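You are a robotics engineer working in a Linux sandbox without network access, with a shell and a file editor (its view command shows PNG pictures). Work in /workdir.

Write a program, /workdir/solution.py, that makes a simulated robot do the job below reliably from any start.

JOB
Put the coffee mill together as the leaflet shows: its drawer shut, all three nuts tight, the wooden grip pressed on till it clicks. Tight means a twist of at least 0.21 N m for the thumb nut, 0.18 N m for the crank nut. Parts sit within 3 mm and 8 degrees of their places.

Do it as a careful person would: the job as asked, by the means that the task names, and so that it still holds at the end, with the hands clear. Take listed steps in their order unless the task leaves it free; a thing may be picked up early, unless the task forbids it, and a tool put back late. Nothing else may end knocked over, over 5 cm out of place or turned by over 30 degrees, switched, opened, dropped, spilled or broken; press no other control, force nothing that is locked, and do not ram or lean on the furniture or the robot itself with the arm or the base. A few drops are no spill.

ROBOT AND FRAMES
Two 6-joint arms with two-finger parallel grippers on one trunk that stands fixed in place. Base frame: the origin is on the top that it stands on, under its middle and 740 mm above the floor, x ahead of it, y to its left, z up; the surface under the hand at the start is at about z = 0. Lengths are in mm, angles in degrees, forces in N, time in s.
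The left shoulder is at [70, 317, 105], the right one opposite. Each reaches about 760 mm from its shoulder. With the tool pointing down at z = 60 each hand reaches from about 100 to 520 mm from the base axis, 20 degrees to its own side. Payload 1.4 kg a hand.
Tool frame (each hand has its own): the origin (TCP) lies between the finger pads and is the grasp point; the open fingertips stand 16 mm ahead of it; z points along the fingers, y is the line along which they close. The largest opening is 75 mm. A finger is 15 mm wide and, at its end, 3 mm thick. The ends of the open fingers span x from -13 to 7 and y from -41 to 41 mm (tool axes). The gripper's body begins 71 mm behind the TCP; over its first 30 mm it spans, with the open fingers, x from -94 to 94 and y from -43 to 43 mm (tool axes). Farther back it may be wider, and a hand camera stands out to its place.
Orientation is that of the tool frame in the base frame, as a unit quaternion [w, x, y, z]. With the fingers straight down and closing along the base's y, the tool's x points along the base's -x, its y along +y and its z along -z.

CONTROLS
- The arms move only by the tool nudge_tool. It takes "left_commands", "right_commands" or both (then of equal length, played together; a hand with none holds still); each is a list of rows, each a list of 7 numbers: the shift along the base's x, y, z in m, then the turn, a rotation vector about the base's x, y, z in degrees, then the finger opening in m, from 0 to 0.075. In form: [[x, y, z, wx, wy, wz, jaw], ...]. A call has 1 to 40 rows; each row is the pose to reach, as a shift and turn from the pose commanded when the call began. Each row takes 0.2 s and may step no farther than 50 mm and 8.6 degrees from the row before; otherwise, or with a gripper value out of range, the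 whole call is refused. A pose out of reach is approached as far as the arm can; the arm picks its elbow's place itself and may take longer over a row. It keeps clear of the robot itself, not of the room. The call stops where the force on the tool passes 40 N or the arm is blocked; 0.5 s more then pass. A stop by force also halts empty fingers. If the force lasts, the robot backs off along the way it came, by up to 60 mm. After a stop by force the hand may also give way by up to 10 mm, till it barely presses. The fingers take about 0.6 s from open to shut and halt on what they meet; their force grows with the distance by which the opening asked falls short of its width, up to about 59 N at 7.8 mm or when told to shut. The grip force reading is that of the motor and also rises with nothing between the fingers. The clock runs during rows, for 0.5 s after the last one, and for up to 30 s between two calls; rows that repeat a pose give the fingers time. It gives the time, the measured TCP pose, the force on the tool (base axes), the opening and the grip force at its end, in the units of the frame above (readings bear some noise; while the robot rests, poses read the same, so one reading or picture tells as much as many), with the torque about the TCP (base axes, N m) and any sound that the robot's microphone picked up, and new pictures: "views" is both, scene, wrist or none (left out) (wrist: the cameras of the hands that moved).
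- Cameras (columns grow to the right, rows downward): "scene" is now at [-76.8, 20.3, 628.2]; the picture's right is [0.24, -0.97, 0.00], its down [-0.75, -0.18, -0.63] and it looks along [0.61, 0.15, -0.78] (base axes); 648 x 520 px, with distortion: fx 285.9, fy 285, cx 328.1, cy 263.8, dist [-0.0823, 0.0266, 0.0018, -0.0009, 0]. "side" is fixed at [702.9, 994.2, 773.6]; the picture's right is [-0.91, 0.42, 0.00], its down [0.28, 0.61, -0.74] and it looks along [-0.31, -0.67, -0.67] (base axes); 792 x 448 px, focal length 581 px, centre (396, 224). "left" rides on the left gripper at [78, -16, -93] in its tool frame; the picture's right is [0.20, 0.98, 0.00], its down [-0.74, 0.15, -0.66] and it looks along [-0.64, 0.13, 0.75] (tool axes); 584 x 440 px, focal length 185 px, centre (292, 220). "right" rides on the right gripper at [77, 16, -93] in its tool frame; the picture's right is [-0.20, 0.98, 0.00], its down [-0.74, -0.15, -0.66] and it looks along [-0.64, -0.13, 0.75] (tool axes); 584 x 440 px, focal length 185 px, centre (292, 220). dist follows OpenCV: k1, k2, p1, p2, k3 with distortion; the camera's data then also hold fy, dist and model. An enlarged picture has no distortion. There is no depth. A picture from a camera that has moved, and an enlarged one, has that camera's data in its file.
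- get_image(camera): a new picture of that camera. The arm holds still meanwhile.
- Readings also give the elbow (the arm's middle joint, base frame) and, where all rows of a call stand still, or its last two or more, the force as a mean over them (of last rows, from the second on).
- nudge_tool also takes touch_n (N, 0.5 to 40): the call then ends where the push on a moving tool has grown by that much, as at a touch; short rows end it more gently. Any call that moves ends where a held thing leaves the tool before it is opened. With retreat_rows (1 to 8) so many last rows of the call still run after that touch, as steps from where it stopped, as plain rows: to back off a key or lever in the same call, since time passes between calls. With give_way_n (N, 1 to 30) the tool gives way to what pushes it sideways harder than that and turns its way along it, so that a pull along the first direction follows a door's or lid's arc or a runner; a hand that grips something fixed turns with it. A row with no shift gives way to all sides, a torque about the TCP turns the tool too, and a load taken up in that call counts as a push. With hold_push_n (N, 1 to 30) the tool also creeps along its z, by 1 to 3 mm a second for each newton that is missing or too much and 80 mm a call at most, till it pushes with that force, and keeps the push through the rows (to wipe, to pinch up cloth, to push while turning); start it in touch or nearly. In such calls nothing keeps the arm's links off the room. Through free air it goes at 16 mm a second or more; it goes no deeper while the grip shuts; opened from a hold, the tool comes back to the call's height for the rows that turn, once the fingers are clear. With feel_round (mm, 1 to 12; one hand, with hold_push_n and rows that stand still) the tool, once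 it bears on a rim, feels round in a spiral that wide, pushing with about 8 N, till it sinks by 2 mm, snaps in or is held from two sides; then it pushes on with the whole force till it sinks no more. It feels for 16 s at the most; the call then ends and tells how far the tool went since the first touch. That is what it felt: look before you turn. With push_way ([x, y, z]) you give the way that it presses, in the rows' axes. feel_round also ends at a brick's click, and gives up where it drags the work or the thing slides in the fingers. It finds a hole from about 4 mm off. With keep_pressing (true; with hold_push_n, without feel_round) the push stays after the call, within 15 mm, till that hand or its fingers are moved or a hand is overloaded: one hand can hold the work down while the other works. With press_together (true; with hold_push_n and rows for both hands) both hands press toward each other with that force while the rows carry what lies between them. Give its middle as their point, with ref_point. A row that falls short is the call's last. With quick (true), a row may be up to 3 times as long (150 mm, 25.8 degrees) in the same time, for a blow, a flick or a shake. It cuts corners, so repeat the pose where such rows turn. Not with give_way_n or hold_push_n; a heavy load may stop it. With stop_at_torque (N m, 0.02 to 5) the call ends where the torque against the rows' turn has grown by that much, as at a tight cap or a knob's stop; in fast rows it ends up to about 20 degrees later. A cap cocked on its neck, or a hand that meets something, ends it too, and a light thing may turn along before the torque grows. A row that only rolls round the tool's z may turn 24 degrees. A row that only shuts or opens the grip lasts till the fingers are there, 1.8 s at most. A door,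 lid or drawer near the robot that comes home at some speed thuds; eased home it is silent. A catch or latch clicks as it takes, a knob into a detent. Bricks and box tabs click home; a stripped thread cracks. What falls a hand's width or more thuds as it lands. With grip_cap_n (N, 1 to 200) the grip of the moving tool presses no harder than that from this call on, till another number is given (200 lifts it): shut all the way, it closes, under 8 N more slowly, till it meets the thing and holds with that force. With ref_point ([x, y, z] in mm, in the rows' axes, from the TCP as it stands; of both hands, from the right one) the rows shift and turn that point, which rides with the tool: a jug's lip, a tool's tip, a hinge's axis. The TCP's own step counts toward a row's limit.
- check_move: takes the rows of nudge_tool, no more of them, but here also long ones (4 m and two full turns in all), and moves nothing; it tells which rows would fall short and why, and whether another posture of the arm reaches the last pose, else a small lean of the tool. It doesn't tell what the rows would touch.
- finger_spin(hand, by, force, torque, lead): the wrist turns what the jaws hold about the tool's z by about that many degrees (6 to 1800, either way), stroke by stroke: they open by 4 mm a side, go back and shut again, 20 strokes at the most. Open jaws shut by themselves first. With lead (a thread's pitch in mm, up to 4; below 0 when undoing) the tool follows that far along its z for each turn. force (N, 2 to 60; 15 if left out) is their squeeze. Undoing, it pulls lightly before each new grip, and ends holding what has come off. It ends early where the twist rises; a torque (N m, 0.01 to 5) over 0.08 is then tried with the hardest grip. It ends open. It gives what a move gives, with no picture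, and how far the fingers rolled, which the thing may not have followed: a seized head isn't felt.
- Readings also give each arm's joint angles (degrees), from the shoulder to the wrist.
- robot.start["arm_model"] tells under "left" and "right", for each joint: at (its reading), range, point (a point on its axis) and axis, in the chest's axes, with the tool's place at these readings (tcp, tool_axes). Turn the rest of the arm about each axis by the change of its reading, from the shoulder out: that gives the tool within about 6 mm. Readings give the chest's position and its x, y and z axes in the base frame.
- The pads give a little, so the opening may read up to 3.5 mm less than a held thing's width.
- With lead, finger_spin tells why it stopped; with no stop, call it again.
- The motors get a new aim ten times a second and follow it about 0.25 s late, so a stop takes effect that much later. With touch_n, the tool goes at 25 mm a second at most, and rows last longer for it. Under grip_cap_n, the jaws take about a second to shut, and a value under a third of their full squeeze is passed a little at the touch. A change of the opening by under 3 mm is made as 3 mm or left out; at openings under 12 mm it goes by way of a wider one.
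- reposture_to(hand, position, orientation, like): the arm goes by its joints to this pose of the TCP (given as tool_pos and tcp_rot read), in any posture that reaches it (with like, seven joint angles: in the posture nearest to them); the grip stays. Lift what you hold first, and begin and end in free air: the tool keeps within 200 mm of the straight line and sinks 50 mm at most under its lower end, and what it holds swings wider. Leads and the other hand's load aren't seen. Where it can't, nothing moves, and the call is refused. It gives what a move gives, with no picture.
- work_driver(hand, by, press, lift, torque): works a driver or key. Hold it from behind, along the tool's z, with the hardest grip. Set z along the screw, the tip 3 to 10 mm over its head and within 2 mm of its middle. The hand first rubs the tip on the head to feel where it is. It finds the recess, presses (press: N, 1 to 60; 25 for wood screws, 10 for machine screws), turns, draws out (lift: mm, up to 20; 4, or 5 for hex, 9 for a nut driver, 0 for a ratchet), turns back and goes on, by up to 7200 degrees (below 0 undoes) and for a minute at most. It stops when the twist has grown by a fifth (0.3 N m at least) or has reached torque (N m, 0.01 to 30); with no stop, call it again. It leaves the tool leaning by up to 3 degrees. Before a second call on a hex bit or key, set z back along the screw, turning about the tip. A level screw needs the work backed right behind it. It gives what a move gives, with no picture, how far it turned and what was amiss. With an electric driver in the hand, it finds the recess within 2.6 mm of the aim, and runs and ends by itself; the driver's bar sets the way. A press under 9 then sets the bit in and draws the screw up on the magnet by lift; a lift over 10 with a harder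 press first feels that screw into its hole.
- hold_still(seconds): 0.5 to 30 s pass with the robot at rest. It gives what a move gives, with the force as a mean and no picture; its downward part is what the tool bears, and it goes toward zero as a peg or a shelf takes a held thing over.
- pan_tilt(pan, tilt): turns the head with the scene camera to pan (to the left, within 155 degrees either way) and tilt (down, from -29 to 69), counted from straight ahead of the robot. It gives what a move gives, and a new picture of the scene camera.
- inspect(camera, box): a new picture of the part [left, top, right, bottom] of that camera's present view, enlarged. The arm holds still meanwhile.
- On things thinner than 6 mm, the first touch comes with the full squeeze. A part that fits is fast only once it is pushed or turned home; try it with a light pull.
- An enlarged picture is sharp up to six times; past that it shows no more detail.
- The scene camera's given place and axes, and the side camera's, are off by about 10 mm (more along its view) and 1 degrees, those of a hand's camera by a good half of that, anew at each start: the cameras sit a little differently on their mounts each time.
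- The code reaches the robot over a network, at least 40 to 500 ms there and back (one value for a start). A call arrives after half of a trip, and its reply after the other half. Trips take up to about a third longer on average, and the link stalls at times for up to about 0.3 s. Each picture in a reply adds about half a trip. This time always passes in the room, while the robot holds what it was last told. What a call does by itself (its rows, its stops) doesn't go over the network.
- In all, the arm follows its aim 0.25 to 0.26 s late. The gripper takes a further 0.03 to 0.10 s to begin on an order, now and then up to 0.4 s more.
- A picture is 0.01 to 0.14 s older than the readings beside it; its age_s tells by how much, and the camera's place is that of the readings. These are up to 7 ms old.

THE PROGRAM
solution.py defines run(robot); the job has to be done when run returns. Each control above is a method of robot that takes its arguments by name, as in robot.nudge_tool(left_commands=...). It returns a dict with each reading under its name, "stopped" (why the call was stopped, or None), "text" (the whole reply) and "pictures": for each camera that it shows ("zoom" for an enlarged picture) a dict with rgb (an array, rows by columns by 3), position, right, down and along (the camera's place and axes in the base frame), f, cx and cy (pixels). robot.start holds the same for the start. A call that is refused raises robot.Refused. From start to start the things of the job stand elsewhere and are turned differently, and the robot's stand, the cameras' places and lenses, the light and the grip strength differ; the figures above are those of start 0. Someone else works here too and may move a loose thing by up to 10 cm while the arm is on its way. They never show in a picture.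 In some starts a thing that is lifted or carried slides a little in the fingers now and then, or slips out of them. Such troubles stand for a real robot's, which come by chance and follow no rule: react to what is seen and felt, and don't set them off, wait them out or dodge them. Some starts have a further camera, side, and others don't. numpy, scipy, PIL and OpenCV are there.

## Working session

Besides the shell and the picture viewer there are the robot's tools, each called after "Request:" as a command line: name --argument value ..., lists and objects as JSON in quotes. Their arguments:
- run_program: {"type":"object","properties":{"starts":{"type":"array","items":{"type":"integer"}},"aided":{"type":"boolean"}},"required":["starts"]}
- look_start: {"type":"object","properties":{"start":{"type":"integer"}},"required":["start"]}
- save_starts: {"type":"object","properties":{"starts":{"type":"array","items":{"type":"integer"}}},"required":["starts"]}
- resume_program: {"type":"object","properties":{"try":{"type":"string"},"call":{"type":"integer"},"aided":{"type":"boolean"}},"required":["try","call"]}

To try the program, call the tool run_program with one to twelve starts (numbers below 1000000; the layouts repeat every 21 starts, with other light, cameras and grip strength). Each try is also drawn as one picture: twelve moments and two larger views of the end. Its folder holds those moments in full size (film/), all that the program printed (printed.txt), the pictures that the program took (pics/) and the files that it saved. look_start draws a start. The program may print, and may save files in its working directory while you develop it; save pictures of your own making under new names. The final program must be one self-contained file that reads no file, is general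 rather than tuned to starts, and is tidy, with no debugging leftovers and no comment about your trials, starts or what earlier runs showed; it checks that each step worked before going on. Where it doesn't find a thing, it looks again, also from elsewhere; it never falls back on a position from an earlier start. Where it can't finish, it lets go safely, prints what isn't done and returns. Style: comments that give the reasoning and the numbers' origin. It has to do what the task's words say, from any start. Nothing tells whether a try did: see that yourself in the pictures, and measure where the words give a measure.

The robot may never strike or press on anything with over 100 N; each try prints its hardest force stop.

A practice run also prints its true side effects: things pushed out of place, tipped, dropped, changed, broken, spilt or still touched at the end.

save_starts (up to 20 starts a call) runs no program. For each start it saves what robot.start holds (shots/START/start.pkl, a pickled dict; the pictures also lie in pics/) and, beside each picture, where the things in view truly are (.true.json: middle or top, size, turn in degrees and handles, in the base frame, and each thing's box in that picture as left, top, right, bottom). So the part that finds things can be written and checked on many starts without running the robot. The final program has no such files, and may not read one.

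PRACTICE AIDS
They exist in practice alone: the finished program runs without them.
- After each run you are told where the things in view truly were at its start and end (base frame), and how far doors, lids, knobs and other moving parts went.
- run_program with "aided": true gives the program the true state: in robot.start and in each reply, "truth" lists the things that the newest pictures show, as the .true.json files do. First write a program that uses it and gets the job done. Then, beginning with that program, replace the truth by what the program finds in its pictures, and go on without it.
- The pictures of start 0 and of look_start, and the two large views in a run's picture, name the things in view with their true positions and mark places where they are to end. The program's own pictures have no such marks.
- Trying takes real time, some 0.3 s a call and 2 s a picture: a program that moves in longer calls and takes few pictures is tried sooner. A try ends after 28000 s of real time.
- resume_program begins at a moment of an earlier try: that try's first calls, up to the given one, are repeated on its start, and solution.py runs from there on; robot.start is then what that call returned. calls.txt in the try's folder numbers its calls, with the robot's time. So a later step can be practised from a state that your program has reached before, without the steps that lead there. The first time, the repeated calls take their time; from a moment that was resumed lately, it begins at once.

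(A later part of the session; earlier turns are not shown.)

Request:
run_program --starts '[209,204,219,220,211,212,214,216,203,208,215,202]'

```text
start 209: the program ran to its end; ended at 1370 s after 837 calls; force stops 0; side effects: none; picture: runs/056_start209/film.png
truly, at the start (base frame, mm): mill case middle [459.0, -51.0, 55.0], turned 178.0 degrees; grounds drawer middle [609.0, 17.0, 22.0], turned -170.0 degrees; outer burr middle [460.0, 67.0, 11.0], turned -50.0 degrees; steel spindle middle [323.0, -104.0, 81.0], turned -166.0 degrees; thrust washer middle [483.0, 208.0, 4.0], turned 103.0 degrees; cone burr middle [405.0, 214.0, 11.0], turned -52.0 degrees; spindle sleeve middle [426.0, 161.0, 14.0], turned -67.0 degrees; red hopper middle [709.0, -32.0, 29.0], turned -95.0 degrees; hopper cover middle [735.0, -181.0, 8.0], turned 93.0 degrees; notched grind ring middle [48.0, -86.0, 6.0], turned 48.0 degrees; lock ring middle [284.0, -188.0, 4.0], turned 32.0 degrees; crank arm middle [604.0, 206.0, 14.0], turned -90.0 degrees; thumb nut middle [137.0, -24.0, 8.0], turned 173.0 degrees; thumb nut middle [221.0, -142.0, 8.0], turned -109.0 degrees; crank nut middle [310.0, 28.0, 10.0], turned -78.0 degrees; wooden crank grip middle [413.0, -185.0, 13.0], turned 40.0 degrees
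truly, at the end (base frame, mm): mill case middle [387.0, 47.0, 55.0], turned -108.0 degrees; grounds drawer middle [373.0, 52.0, 36.0], turned -108.0 degrees; outer burr middle [395.0, 45.0, 92.0], turned -49.0 degrees; steel spindle middle [394.0, 43.0, 136.0], turned -116.0 degrees; thrust washer middle [395.0, 44.0, 89.0], turned 77.0 degrees; cone burr middle [394.0, 43.0, 104.0], turned -80.0 degrees; spindle sleeve middle [395.0, 44.0, 129.0], turned -69.0 degrees; red hopper middle [394.0, 44.0, 118.0], turned -108.0 degrees; hopper cover middle [394.0, 43.0, 150.0], turned 110.0 degrees; notched grind ring middle [394.0, 43.0, 164.0], turned -55.0 degrees; lock ring middle [394.0, 43.0, 174.0], turned 53.0 degrees; crank arm middle [380.0, 11.0, 191.0], turned -114.0 degrees; thumb nut middle [376.0, -13.0, 102.0], turned 102.0 degrees; thumb nut middle [413.0, 101.0, 102.0], turned -122.0 degrees; crank nut middle [394.0, 42.0, 202.0], turned 83.0 degrees; wooden crank grip middle [366.0, -22.0, 206.0], turned 170.0 degrees
Trouble: the outer burr isn't where it was
Trouble: the arm would meet the robot

start 204: the program ran to its end; ended at 1499 s after 990 calls; force stops 0; side effects: none; picture: runs/056_start204/film.png
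truly, at the start (base frame, mm): mill case middle [375.0, -270.0, 55.0], turned 50.0 degrees; grounds drawer middle [521.0, -329.0, 22.0], turned 146.0 degrees; outer burr middle [737.0, -454.0, 11.0], turned -69.0 degrees; steel spindle middle [205.0, -142.0, 81.0], turned 124.0 degrees; thrust washer middle [151.0, -195.0, 4.0], turned 105.0 degrees; cone burr middle [75.0, -164.0, 11.0], turned -3.0 degrees; spindle sleeve middle [17.0, -140.0, 14.0], turned 143.0 degrees; red hopper middle [476.0, -463.0, 29.0], turned 138.0 degrees; hopper cover middle [638.0, -252.0, 8.0], turned 49.0 degrees; notched grind ring middle [431.0, -133.0, 6.0], turned -109.0 degrees; lock ring middle [371.0, -109.0, 4.0], turned -135.0 degrees; crank arm middle [580.0, -101.0, 14.0], turned -31.0 degrees; thumb nut middle [267.0, 15.0, 8.0], turned -103.0 degrees; thumb nut middle [137.0, -268.0, 8.0], turned 39.0 degrees; crank nut middle [489.0, -46.0, 10.0], turned -143.0 degrees; wooden crank grip middle [128.0, -36.0, 13.0], turned -152.0 degrees
truly, at the end (base frame, mm): mill case middle [377.0, -268.0, 55.0], turned 98.0 degrees; grounds drawer middle [391.0, -266.0, 36.0], turned 98.0 degrees; outer burr middle [369.0, -269.0, 92.0], turned -81.0 degrees; steel spindle middle [369.0, -268.0, 136.0], turned 90.0 degrees; thrust washer middle [369.0, -269.0, 89.0], turned -3.0 degrees; cone burr middle [369.0, -269.0, 104.0], turned -3.0 degrees; spindle sleeve middle [369.0, -268.0, 129.0], turned 111.0 degrees; red hopper middle [370.0, -269.0, 118.0], turned -82.0 degrees; hopper cover middle [369.0, -268.0, 150.0], turned 51.0 degrees; notched grind ring middle [369.0, -267.0, 164.0], turned -93.0 degrees; lock ring middle [370.0, -268.0, 174.0], turned -162.0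 degrees; crank arm middle [368.0, -233.0, 191.0], turned 92.0 degrees; thumb nut middle [377.0, -329.0, 102.0], turned -149.0 degrees; thumb nut middle [361.0, -210.0, 102.0], turned 35.0 degrees; crank nut middle [369.0, -267.0, 202.0], turned -15.0 degrees; wooden crank grip middle [366.0, -197.0, 206.0], turned 115.0 degrees
Trouble: the hopper doesn't go on

start 219: the program ran to its end; ended at 1471 s after 749 calls; force stops 0; side effects: none; picture: runs/056_start219/film.png
truly, at the start (base frame, mm): mill case middle [344.0, 211.0, 55.0], turned -92.0 degrees; grounds drawer middle [435.0, 556.0, 22.0], turned 119.0 degrees; outer burr middle [286.0, 517.0, 11.0], turned 43.0 degrees; steel spindle middle [323.0, 60.0, 81.0], turned -59.0 degrees; thrust washer middle [384.0, -198.0, 4.0], turned -103.0 degrees; cone burr middle [180.0, 214.0, 11.0], turned 69.0 degrees; spindle sleeve middle [521.0, -182.0, 14.0], turned 24.0 degrees; red hopper middle [374.0, 386.0, 29.0], turned -91.0 degrees; hopper cover middle [477.0, 213.0, 8.0], turned 173.0 degrees; notched grind ring middle [247.0, -57.0, 6.0], turned 13.0 degrees; lock ring middle [149.0, -15.0, 4.0], turned -77.0 degrees; crank arm middle [199.0, 408.0, 14.0], turned 151.0 degrees; thumb nut middle [406.0, -118.0, 8.0], turned -20.0 degrees; thumb nut middle [209.0, 37.0, 8.0], turned 120.0 degrees; crank nut middle [184.0, 114.0, 10.0], turned 58.0 degrees; wooden crank grip middle [492.0, 83.0, 13.0], turned 141.0 degrees
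truly, at the end (base frame, mm): mill case middle [344.0, 211.0, 55.0], turned -93.0 degrees; grounds drawer middle [330.0, 213.0, 36.0], turned -93.0 degrees; outer burr middle [352.0, 211.0, 92.0], turned -33.0 degrees; steel spindle middle [353.0, 210.0, 136.0], turned -11.0 degrees; cone burr middle [353.0, 211.0, 104.0], turned 38.0 degrees; spindle sleeve middle [353.0, 210.0, 129.0], turned 59.0 degrees; red hopper middle [353.0, 211.0, 118.0], turned -93.0 degrees; hopper cover middle [353.0, 210.0, 150.0], turned -107.0 degrees; notched grind ring middle [353.0, 210.0, 164.0], turned 45.0 degrees; lock ring middle [353.0, 210.0, 174.0], turned -15.0 degrees; crank arm middle [347.0, 176.0, 191.0], turned -100.0 degrees; thumb nut middle [350.0, 151.0, 102.0], turned -15.0 degrees; thumb nut middle [355.0, 271.0, 102.0], turned 111.0 degrees; crank nut middle [353.0, 209.0, 202.0], turned -106.0 degrees; wooden crank grip middle [341.0, 140.0, 206.0], turned -153.0 degrees; spindle block middle [323.0, 61.0, 13.0], turned -59.0 degrees
Trouble: the arm would meet the robot
Trouble: the arm would meet the robot
Trouble: stopped in row 6 (left hand): the held thing left the tool; the commanded pose is now the measured one

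start 220: the program ran to its end; ended at 1325 s after 746 calls; force stops 0; side effects: none; picture: runs/056_start220/film.png
truly, at the start (base frame, mm): mill case middle [331.0, 238.0, 55.0], turned -151.0 degrees; grounds drawer middle [452.0, 366.0, 22.0], turned -120.0 degrees; outer burr middle [374.0, 457.0, 11.0], turned -118.0 degrees; steel spindle middle [327.0, 37.0, 81.0], turned -131.0 degrees; thrust washer middle [34.0, 183.0, 4.0], turned 69.0 degrees; cone burr middle [249.0, 115.0, 11.0], turned 30.0 degrees; spindle sleeve middle [194.0, 55.0, 14.0], turned 26.0 degrees; red hopper middle [567.0, 468.0, 29.0], turned -128.0 degrees; hopper cover middle [630.0, 394.0, 8.0], turned -103.0 degrees; notched grind ring middle [289.0, -111.0, 6.0], turned -103.0 degrees; lock ring middle [238.0, -34.0, 4.0], turned -98.0 degrees; crank arm middle [458.0, 521.0, 14.0], turned 48.0 degrees; thumb nut middle [214.0, 158.0, 8.0], turned -53.0 degrees; thumb nut middle [100.0, -46.0, 8.0], turned 7.0 degrees; crank nut middle [132.0, 24.0, 10.0], turned 110.0 degrees; wooden crank grip middle [216.0, 318.0, 13.0], turned -49.0 degrees
truly, at the end (base frame, mm): mill case middle [330.0, 238.0, 55.0], turned -151.0 degrees; grounds drawer middle [323.0, 250.0, 36.0], turned -151.0 degrees; outer burr middle [334.0, 231.0, 92.0], turned -151.0 degrees; steel spindle middle [333.0, 230.0, 136.0], turned -69.0 degrees; spindle sleeve middle [333.0, 230.0, 129.0], turned 65.0 degrees; red hopper middle [334.0, 230.0, 118.0], turned -151.0 degrees; hopper cover middle [333.0, 230.0, 150.0], turned -137.0 degrees; notched grind ring middle [333.0, 230.0, 164.0], turned -64.0 degrees; lock ring middle [333.0, 229.0, 174.0], turned -58.0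 degrees; crank arm middle [301.0, 214.0, 191.0], turned -152.0 degrees; thumb nut middle [387.0, 260.0, 102.0], turned 47.0 degrees; thumb nut middle [282.0, 202.0, 102.0], turned 109.0 degrees; crank nut middle [332.0, 230.0, 202.0], turned -78.0 degrees; wooden crank grip middle [270.0, 197.0, 206.0], turned -180.0 degrees; spindle block middle [328.0, 39.0, 13.0], turned -131.0 degrees; mill leaflet middle [638.0, 131.0, 133.0], turned -126.0 degrees

start 211: the program ran to its end; ended at 1610 s after 883 calls; force stops 0; side effects: none; picture: runs/056_start211/film.png
truly, at the start (base frame, mm): mill case middle [428.0, 193.0, 55.0], turned -46.0 degrees; grounds drawer middle [436.0, 442.0, 22.0], turned -102.0 degrees; outer burr middle [166.0, 411.0, 11.0], turned 13.0 degrees; steel spindle middle [292.0, 121.0, 81.0], turned -147.0 degrees; thrust washer middle [334.0, -91.0, 4.0], turned -59.0 degrees; cone burr middle [138.0, 272.0, 11.0], turned 168.0 degrees; spindle sleeve middle [335.0, 46.0, 14.0], turned -52.0 degrees; red hopper middle [602.0, 323.0, 29.0], turned 51.0 degrees; hopper cover middle [549.0, 577.0, 8.0], turned 82.0 degrees; notched grind ring middle [220.0, 180.0, 6.0], turned -48.0 degrees; lock ring middle [154.0, 194.0, 4.0], turned 61.0 degrees; crank arm middle [276.0, 363.0, 14.0], turned 82.0 degrees; thumb nut middle [355.0, -50.0, 8.0], turned 131.0 degrees; thumb nut middle [217.0, 34.0, 8.0], turned 117.0 degrees; crank nut middle [449.0, -92.0, 10.0], turned -72.0 degrees; wooden crank grip middle [240.0, 263.0, 13.0], turned -167.0 degrees
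truly, at the end (base frame, mm): mill case middle [424.0, 200.0, 55.0], turned -91.0 degrees; grounds drawer middle [410.0, 200.0, 36.0], turned -91.0 degrees; outer burr middle [432.0, 200.0, 92.0], turned -29.0 degrees; steel spindle middle [432.0, 199.0, 136.0], turned -99.0 degrees; thrust washer middle [432.0, 199.0, 89.0], turned -50.0 degrees; cone burr middle [432.0, 199.0, 104.0], turned 88.0 degrees; spindle sleeve middle [432.0, 198.0, 129.0], turned -10.0 degrees; red hopper middle [433.0, 199.0, 118.0], turned 89.0 degrees; hopper cover middle [433.0, 198.0, 150.0], turned 27.0 degrees; notched grind ring middle [432.0, 198.0, 164.0], turned 16.0 degrees; lock ring middle [432.0, 198.0, 174.0], turned 136.0 degrees; crank arm middle [428.0, 164.0, 191.0], turned -97.0 degrees; thumb nut middle [431.0, 140.0, 102.0], turned 116.0 degrees; thumb nut middle [434.0, 260.0, 102.0], turned 106.0 degrees; crank nut middle [432.0, 197.0, 202.0], turned 69.0 degrees; wooden crank grip middle [424.0, 128.0, 206.0], turned 175.0 degrees
Trouble: the crank nut doesn't go on

start 212: the program ran to its end; ended at 1423 s after 825 calls; force stops 0; side effects: none; picture: runs/056_start212/film.png
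truly, at the start (base frame, mm): mill case middle [402.0, 71.0, 55.0], turned -177.0 degrees; grounds drawer middle [702.0, 110.0, 22.0], turned -66.0 degrees; outer burr middle [382.0, 298.0, 11.0], turned -168.0 degrees; steel spindle middle [206.0, -1.0, 81.0], turned 143.0 degrees; thrust washer middle [254.0, 171.0, 4.0], turned 23.0 degrees; cone burr middle [246.0, 301.0, 11.0], turned -80.0 degrees; spindle sleeve middle [377.0, -93.0, 14.0], turned 180.0 degrees; red hopper middle [589.0, -25.0, 29.0], turned 150.0 degrees; hopper cover middle [733.0, -40.0, 8.0], turned 177.0 degrees; notched grind ring middle [289.0, -137.0, 6.0], turned -75.0 degrees; lock ring middle [242.0, 79.0, 4.0], turned -148.0 degrees; crank arm middle [498.0, 212.0, 14.0], turned -151.0 degrees; thumb nut middle [97.0, 132.0, 8.0], turned -16.0 degrees; thumb nut middle [393.0, 220.0, 8.0], turned -179.0 degrees; crank nut middle [162.0, 78.0, 10.0], turned 168.0 degrees; wooden crank grip middle [266.0, -80.0, 13.0], turned -167.0 degrees
truly, at the end (base frame, mm): mill case middle [335.0, 101.0, 55.0], turned -129.0 degrees; grounds drawer middle [323.0, 110.0, 36.0], turned -129.0 degrees; outer burr middle [341.0, 96.0, 92.0], turned 171.0 degrees; steel spindle middle [341.0, 95.0, 136.0], turned 136.0 degrees; thrust washer middle [341.0, 95.0, 89.0], turned -24.0 degrees; spindle sleeve middle [341.0, 95.0, 128.0], turned 180.0 degrees; red hopper middle [342.0, 96.0, 118.0], turned 51.0 degrees; hopper cover middle [341.0, 95.0, 150.0], turned -146.0 degrees; notched grind ring middle [341.0, 95.0, 164.0], turned -59.0 degrees; lock ring middle [341.0, 95.0, 174.0], turned -149.0 degrees; crank arm middle [318.0, 70.0, 192.0], turned -132.0 degrees; thumb nut middle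 [303.0, 49.0, 102.0], turned -87.0 degrees; thumb nut middle [379.0, 142.0, 102.0], turned 97.0 degrees; crank nut middle [341.0, 95.0, 202.0], turned 10.0 degrees; wooden crank grip middle [294.0, 43.0, 207.0], turned -132.0 degrees; mill leaflet middle [555.0, -227.0, 133.0], turned -177.0 degrees

start 214: the program ran to its end; ended at 1525 s after 807 calls; force stops 0; side effects: none; picture: runs/056_start214/film.png
truly, at the start (base frame, mm): mill case middle [394.0, -4.0, 55.0], turned 174.0 degrees; grounds drawer middle [543.0, 97.0, 22.0], turned -179.0 degrees; outer burr middle [582.0, 200.0, 11.0], turned -170.0 degrees; steel spindle middle [205.0, -73.0, 81.0], turned -179.0 degrees; thrust washer middle [286.0, -125.0, 4.0], turned 162.0 degrees; cone burr middle [139.0, -15.0, 11.0], turned 51.0 degrees; spindle sleeve middle [370.0, 109.0, 14.0], turned -57.0 degrees; red hopper middle [594.0, -140.0, 29.0], turned 173.0 degrees; hopper cover middle [731.0, -59.0, 8.0], turned 7.0 degrees; notched grind ring middle [263.0, 11.0, 6.0], turned 91.0 degrees; lock ring middle [170.0, -240.0, 4.0], turned -85.0 degrees; crank arm middle [720.0, 83.0, 14.0], turned 141.0 degrees; thumb nut middle [456.0, 176.0, 8.0], turned 157.0 degrees; thumb nut middle [318.0, 203.0, 8.0], turned 25.0 degrees; crank nut middle [143.0, -103.0, 10.0], turned 87.0 degrees; wooden crank grip middle [279.0, -293.0, 13.0], turned -5.0 degrees
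truly, at the end (base frame, mm): mill case middle [402.0, -40.0, 55.0], turned 127.0 degrees; grounds drawer middle [414.0, -32.0, 36.0], turned 127.0 degrees; outer burr middle [396.0, -45.0, 92.0], turned 126.0 degrees; steel spindle middle [396.0, -44.0, 136.0], turned -154.0 degrees; thrust washer middle [395.0, -45.0, 89.0], turned 162.0 degrees; cone burr middle [395.0, -45.0, 104.0], turned -14.0 degrees; spindle sleeve middle [395.0, -44.0, 129.0], turned -87.0 degrees; red hopper middle [396.0, -44.0, 118.0], turned 127.0 degrees; hopper cover middle [395.0, -44.0, 150.0], turned 16.0 degrees; notched grind ring middle [396.0, -43.0, 164.0], turned 68.0 degrees; lock ring middle [395.0, -44.0, 174.0], turned -23.0 degrees; crank arm middle [379.0, -13.0, 191.0], turned 118.0 degrees; thumb nut middle [360.0, 3.0, 102.0], turned 106.0 degrees; thumb nut middle [432.0, -93.0, 102.0], turned 13.0 degrees; crank nut middle [395.0, -43.0, 202.0], turned 138.0 degrees; wooden crank grip middle [362.0, 19.0, 206.0], turned 158.0 degrees
Trouble: the outer burr has been moved
Trouble: stopped in row 5 (right hand): the held thing left the tool; the commanded pose is now the measured one

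start 216: the program ran to its end; ended at 2749 s after 1237 calls; force stops 0; side effects: none; picture: runs/056_start216/film.png
truly, at the start (base frame, mm): mill case middle [428.0, -22.0, 55.0], turned 177.0 degrees; grounds drawer middle [463.0, 232.0, 22.0], turned 59.0 degrees; outer burr middle [742.0, 110.0, 11.0], turned 2.0 degrees; steel spindle middle [251.0, 39.0, 81.0], turned -151.0 degrees; thrust washer middle [238.0, -110.0, 4.0], turned -134.0 degrees; cone burr middle [154.0, 236.0, 11.0], turned 154.0 degrees; spindle sleeve middle [289.0, -101.0, 14.0], turned 100.0 degrees; red hopper middle [654.0, -111.0, 29.0], turned -157.0 degrees; hopper cover middle [581.0, 1.0, 8.0], turned 88.0 degrees; notched grind ring middle [283.0, 125.0, 6.0], turned -68.0 degrees; lock ring middle [70.0, -84.0, 4.0], turned -102.0 degrees; crank arm middle [614.0, 226.0, 14.0], turned -162.0 degrees; thumb nut middle [435.0, 104.0, 8.0], turned 13.0 degrees; thumb nut middle [307.0, 195.0, 8.0], turned 133.0 degrees; crank nut middle [568.0, 85.0, 10.0], turned 163.0 degrees; wooden crank grip middle [139.0, -51.0, 13.0], turned 65.0 degrees
truly, at the end (base frame, mm): mill case middle [410.0, -126.0, 55.0], turned 106.0 degrees; grounds drawer middle [424.0, -123.0, 36.0], turned 106.0 degrees; outer burr middle [402.0, -128.0, 92.0], turned -13.0 degrees; steel spindle middle [402.0, -128.0, 136.0], turned 105.0 degrees; thrust washer middle [402.0, -128.0, 89.0], turned -148.0 degrees; cone burr middle [402.0, -128.0, 104.0], turned 49.0 degrees; spindle sleeve middle [402.0, -128.0, 129.0], turned 72.0 degrees; red hopper middle [758.0, -22.0, 29.0], turned -132.0 degrees; hopper cover middle [581.0, 1.0, 8.0], turned 88.0 degrees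; notched grind ring middle [283.0, 125.0, 6.0], turned -68.0 degrees; lock ring middle [70.0, -84.0, 4.0], turned -102.0 degrees; crank arm middle [614.0, 226.0, 14.0], turned -162.0 degrees; thumb nut middle [481.0, 344.0, 8.0], turned 44.0 degrees; thumb nut middle [307.0, 195.0, 8.0], turned 133.0 degrees; crank nut middle [456.0, 123.0, 10.0], turned 147.0 degrees; wooden crank grip middle [139.0, -51.0, 13.0], turned 65.0 degrees
Trouble: the outer burr doesn't go on
Trouble: the spindle isn't where it was
Trouble: stopped in row 11 (right hand): the held thing left the tool; the commanded pose is now the measured one
Trouble: the hopper has been moved
Trouble: the hopper couldn't be brought to hand
Trouble: the hopper couldn't be brought to hand
Trouble: the hopper couldn't be brought to hand
Trouble: the hopper couldn't be brought to hand
Trouble: the hopper was lost from sight
Trouble: the hopper was lost from sight
Trouble: the hopper was lost from sight
Trouble: the hopper was lost from sight
FAILED the hopper was lost from sight

start 203: the program ran to its end; ended at 1816 s after 1091 calls; force stops 0; side effects: none; picture: runs/056_start203/film.png
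truly, at the start (base frame, mm): mill case middle [461.0, -56.0, 55.0], turned -174.0 degrees; grounds drawer middle [610.0, -14.0, 22.0], turned 175.0 degrees; outer burr middle [400.0, 90.0, 11.0], turned -110.0 degrees; steel spindle middle [320.0, -128.0, 81.0], turned -173.0 degrees; thrust washer middle [215.0, -124.0, 4.0], turned -105.0 degrees; cone burr middle [169.0, 64.0, 11.0], turned 147.0 degrees; spindle sleeve middle [78.0, -30.0, 14.0], turned 52.0 degrees; red hopper middle [785.0, 76.0, 29.0], turned 79.0 degrees; hopper cover middle [722.0, -80.0, 8.0], turned -78.0 degrees; notched grind ring middle [237.0, -306.0, 6.0], turned -37.0 degrees; lock ring middle [249.0, -62.0, 4.0], turned 6.0 degrees; crank arm middle [571.0, 165.0, 14.0], turned 100.0 degrees; thumb nut middle [272.0, -9.0, 8.0], turned 127.0 degrees; thumb nut middle [191.0, -18.0, 8.0], turned -125.0 degrees; crank nut middle [405.0, 204.0, 10.0], turned -145.0 degrees; wooden crank grip middle [518.0, 69.0, 13.0], turned -124.0 degrees
truly, at the end (base frame, mm): mill case middle [362.0, 77.0, 55.0], turned -126.0 degrees; grounds drawer middle [350.0, 86.0, 36.0], turned -126.0 degrees; outer burr middle [368.0, 73.0, 92.0], turned -126.0 degrees; steel spindle middle [368.0, 72.0, 136.0], turned -133.0 degrees; thrust washer middle [369.0, 72.0, 89.0], turned -66.0 degrees; cone burr middle [368.0, 72.0, 104.0], turned 120.0 degrees; spindle sleeve middle [369.0, 72.0, 129.0], turned -31.0 degrees; red hopper middle [369.0, 73.0, 118.0], turned 54.0 degrees; hopper cover middle [368.0, 72.0, 150.0], turned -41.0 degrees; notched grind ring middle [368.0, 72.0, 164.0], turned -47.0 degrees; lock ring middle [368.0, 71.0, 174.0], turned 29.0 degrees; crank arm middle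 [346.0, 44.0, 191.0], turned -129.0 degrees; thumb nut middle [333.0, 24.0, 102.0], turned 90.0 degrees; thumb nut middle [404.0, 121.0, 102.0], turned -157.0 degrees; crank nut middle [367.0, 71.0, 202.0], turned 6.0 degrees; wooden crank grip middle [186.0, 15.0, 13.0], turned 156.0 degrees
Trouble: the hopper has been moved
Trouble: the grip doesn't click home
Trouble: the grip doesn't click home
Trouble: the grip doesn't click home
Trouble: the grip doesn't click home
Trouble: the grip doesn't click home
Trouble: the grip doesn't click home
Trouble: the grip doesn't click home
Trouble: the grip doesn't click home
Trouble: the grip doesn't click home
Trouble: the grip doesn't click home
FAILED the grip doesn't click home

start 208: the program ran to its end; ended at 1275 s after 783 calls; force stops 0; side effects: none; picture: runs/056_start208/film.png
truly, at the start (base frame, mm): mill case middle [457.0, -55.0, 55.0], turned -178.0 degrees; grounds drawer middle [594.0, -28.0, 22.0], turned -180.0 degrees; outer burr middle [469.0, -193.0, 11.0], turned 167.0 degrees; steel spindle middle [260.0, -118.0, 81.0], turned 154.0 degrees; thrust washer middle [389.0, 221.0, 4.0], turned 38.0 degrees; cone burr middle [380.0, 54.0, 11.0], turned 111.0 degrees; spindle sleeve middle [79.0, -18.0, 14.0], turned 17.0 degrees; red hopper middle [730.0, -160.0, 29.0], turned -35.0 degrees; hopper cover middle [720.0, 15.0, 8.0], turned -161.0 degrees; notched grind ring middle [285.0, 123.0, 6.0], turned -30.0 degrees; lock ring middle [232.0, -206.0, 4.0], turned -180.0 degrees; crank arm middle [564.0, 113.0, 14.0], turned -160.0 degrees; thumb nut middle [139.0, -172.0, 8.0], turned -159.0 degrees; thumb nut middle [563.0, -182.0, 8.0], turned 44.0 degrees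; crank nut middle [306.0, 63.0, 10.0], turned -155.0 degrees; wooden crank grip middle [449.0, 53.0, 13.0], turned 178.0 degrees
truly, at the end (base frame, mm): mill case middle [403.0, -166.0, 55.0], turned 108.0 degrees; grounds drawer middle [417.0, -160.0, 36.0], turned 108.0 degrees; outer burr middle [396.0, -168.0, 92.0], turned -129.0 degrees; steel spindle middle [396.0, -168.0, 136.0], turned 110.0 degrees; thrust washer middle [395.0, -169.0, 89.0], turned -2.0 degrees; cone burr middle [396.0, -168.0, 104.0], turned -39.0 degrees; spindle sleeve middle [396.0, -169.0, 129.0], turned 35.0 degrees; red hopper middle [396.0, -167.0, 118.0], turned -72.0 degrees; hopper cover middle [676.0, -8.0, 8.0], turned -162.0 degrees; notched grind ring middle [285.0, 123.0, 6.0], turned -30.0 degrees; lock ring middle [232.0, -206.0, 4.0], turned -180.0 degrees; crank arm middle [564.0, 113.0, 14.0], turned -160.0 degrees; thumb nut middle [377.0, -111.0, 102.0], turned -114.0 degrees; thumb nut middle [415.0, -225.0, 102.0], turned 122.0 degrees; crank nut middle [306.0, 63.0, 10.0], turned -155.0 degrees; wooden crank grip middle [495.0, 211.0, 13.0], turned 92.0 degrees
Trouble: stopped in row 5 (right hand): the held thing left the tool; the commanded pose is now the measured one
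Trouble: stopped in row 10 (right hand): the held thing left the tool; the commanded pose is now the measured one
Trouble: stopped in row 4 (right hand): the arm was blocked (forearm on something outside); the commanded pose is now the measured one
Trouble: a pose is out of reach
Trouble: stopped in row 1 (right hand): the arm was blocked (forearm on something outside); the commanded pose is now the measured one
Trouble: the fingers meet something
Trouble: stopped in row 6 (right hand): the arm was blocked (forearm on something outside); the commanded pose is now the measured one
Trouble: the arm couldn't follow
Trouble: a pose is out of reach
Trouble: a pose is out of reach
Trouble: a move was refused: row 1 steps farther than a row can; nothing moved
Trouble: the hopper cover isn't where it was
FAILED the hopper cover isn't where it was
The right hand couldn't be cleared: the arm couldn't follow

start 215: the program ran to its end; ended at 1522 s after 808 calls; force stops 0; side effects: none; picture: runs/056_start215/film.png
truly, at the start (base frame, mm): mill case middle [495.0, -50.0, 55.0], turned 180.0 degrees; grounds drawer middle [667.0, 10.0, 22.0], turned 104.0 degrees; outer burr middle [498.0, 63.0, 11.0], turned -177.0 degrees; steel spindle middle [301.0, -45.0, 81.0], turned 177.0 degrees; thrust washer middle [341.0, 225.0, 4.0], turned -130.0 degrees; cone burr middle [305.0, -177.0, 11.0], turned 115.0 degrees; spindle sleeve middle [428.0, 59.0, 14.0], turned 29.0 degrees; red hopper middle [696.0, -147.0, 29.0], turned 172.0 degrees; hopper cover middle [599.0, 160.0, 8.0], turned 115.0 degrees; notched grind ring middle [355.0, 47.0, 6.0], turned 39.0 degrees; lock ring middle [164.0, -46.0, 4.0], turned -69.0 degrees; crank arm middle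 [461.0, 180.0, 14.0], turned 82.0 degrees; thumb nut middle [176.0, -100.0, 8.0], turned -75.0 degrees; thumb nut middle [417.0, -200.0, 8.0], turned 0.0 degrees; crank nut middle [198.0, 59.0, 10.0], turned 60.0 degrees; wooden crank grip middle [112.0, -168.0, 13.0], turned 125.0 degrees
truly, at the end (base frame, mm): mill case middle [439.0, -123.0, 55.0], turned 106.0 degrees; grounds drawer middle [453.0, -119.0, 36.0], turned 107.0 degrees; outer burr middle [431.0, -125.0, 92.0], turned 165.0 degrees; steel spindle middle [431.0, -124.0, 136.0], turned 100.0 degrees; thrust washer middle [431.0, -124.0, 89.0], turned -170.0 degrees; cone burr middle [431.0, -124.0, 104.0], turned 108.0 degrees; spindle sleeve middle [430.0, -124.0, 129.0], turned 6.0 degrees; red hopper middle [432.0, -125.0, 118.0], turned 107.0 degrees; hopper cover middle [431.0, -124.0, 150.0], turned 78.0 degrees; notched grind ring middle [431.0, -123.0, 164.0], turned 17.0 degrees; lock ring middle [431.0, -124.0, 174.0], turned -88.0 degrees; crank arm middle [424.0, -90.0, 191.0], turned 101.0 degrees; thumb nut middle [414.0, -67.0, 102.0], turned -61.0 degrees; thumb nut middle [448.0, -182.0, 102.0], turned 7.0 degrees; crank nut middle [431.0, -123.0, 202.0], turned 172.0 degrees; wooden crank grip middle [418.0, -54.0, 206.0], turned 82.0 degrees
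Trouble: the outer burr isn't where it was

start 202: the program ran to its end; ended at 1523 s after 844 calls; force stops 0; side effects: none; picture: runs/056_start202/film.png
truly, at the start (base frame, mm): mill case middle [348.0, 288.0, 55.0], turned -135.0 degrees; grounds drawer middle [540.0, 315.0, 22.0], turned -132.0 degrees; outer burr middle [339.0, 437.0, 11.0], turned -32.0 degrees; steel spindle middle [253.0, 190.0, 81.0], turned -139.0 degrees; thrust washer middle [408.0, 84.0, 4.0], turned -47.0 degrees; cone burr middle [442.0, 199.0, 11.0], turned 55.0 degrees; spindle sleeve middle [296.0, 40.0, 14.0], turned -130.0 degrees; red hopper middle [562.0, 491.0, 29.0], turned 4.0 degrees; hopper cover middle [232.0, 568.0, 8.0], turned 107.0 degrees; notched grind ring middle [340.0, -47.0, 6.0], turned 134.0 degrees; lock ring middle [131.0, 128.0, 4.0], turned 63.0 degrees; crank arm middle [217.0, 332.0, 14.0], turned -108.0 degrees; thumb nut middle [139.0, -9.0, 8.0], turned -131.0 degrees; thumb nut middle [419.0, 154.0, 8.0], turned 62.0 degrees; crank nut middle [306.0, 131.0, 10.0], turned -130.0 degrees; wooden crank grip middle [145.0, 230.0, 13.0], turned -35.0 degrees
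truly, at the end (base frame, mm): mill case middle [347.0, 288.0, 55.0], turned -135.0 degrees; grounds drawer middle [337.0, 299.0, 36.0], turned -135.0 degrees; outer burr middle [353.0, 282.0, 92.0], turned -75.0 degrees; steel spindle middle [352.0, 282.0, 136.0], turned -142.0 degrees; thrust washer middle [353.0, 282.0, 89.0], turned -49.0 degrees; cone burr middle [353.0, 282.0, 104.0], turned 0.0 degrees; spindle sleeve middle [353.0, 282.0, 129.0], turned -115.0 degrees; red hopper middle [353.0, 281.0, 118.0], turned 45.0 degrees; hopper cover middle [352.0, 281.0, 150.0], turned 41.0 degrees; notched grind ring middle [352.0, 281.0, 164.0], turned 173.0 degrees; lock ring middle [352.0, 281.0, 174.0], turned -168.0 degrees; crank arm middle [327.0, 257.0, 191.0], turned -137.0 degrees; thumb nut middle [395.0, 325.0, 102.0], turned 0.0 degrees; thumb nut middle [310.0, 240.0, 102.0], turned 38.0 degrees; crank nut middle [352.0, 281.0, 202.0], turned 10.0 degrees; wooden crank grip middle [301.0, 232.0, 206.0], turned -118.0 degrees
Trouble: the thrust washer isn't where it was
Trouble: the arm would meet the robot
Trouble: the wooden grip sticks on its way
```

```bash
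cd /workdir; wc -l src/*.py; cat lg; ls runs | tail -15
```

```text
   189 src/a_geom.py
    98 src/b_mesh.py
   160 src/c_parts.py
   299 src/d_vision.py
   175 src/d_wcolour.py
   133 src/e_bearings.py
   254 src/f_room.py
   200 src/g_rig.py
   280 src/h_bench.py
   379 src/i_survey.py
   217 src/j_grasps.py
   391 src/k_plan.py
   293 src/l_hands.py
   517 src/m_mill.py
    59 src/x_basic.py
   130 src/x_dev.py
  3774 total
#!/usr/bin/env python3
import sys,re
L=open('/workdir/runs/%s/log.txt'%sys.argv[1]).read().split('\n')
a=sys.argv[2] if len(sys.argv)>2 else 'STEP 0'; b=sys.argv[3] if len(sys.argv)>3 else 'zzzz'
on=False
for l in L:
    if a in l: on=True
    elif on and b in l: break
    if not on or re.search(r'sight_case.*fit|sight_fingers.*fit|sight_loose.*scene => fit|^   state',l): continue
    if 'sink' in l and 'True' in l and '-s' not in sys.argv: continue
    m=re.search(r'stroke (\d+).*twist (\S+)',l)
    if m and int(m[1])%12!=2 and float(m[2])<0.17 and "TIGHT" not in l: continue
    print(re.sub(r' +',' ',l)[:170])
055_start191
055_start195
055_start199
056_start202
056_start203
056_start204
056_start208
056_start209
056_start211
056_start212
056_start214
056_start215
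056_start216
056_start219
056_start220
```

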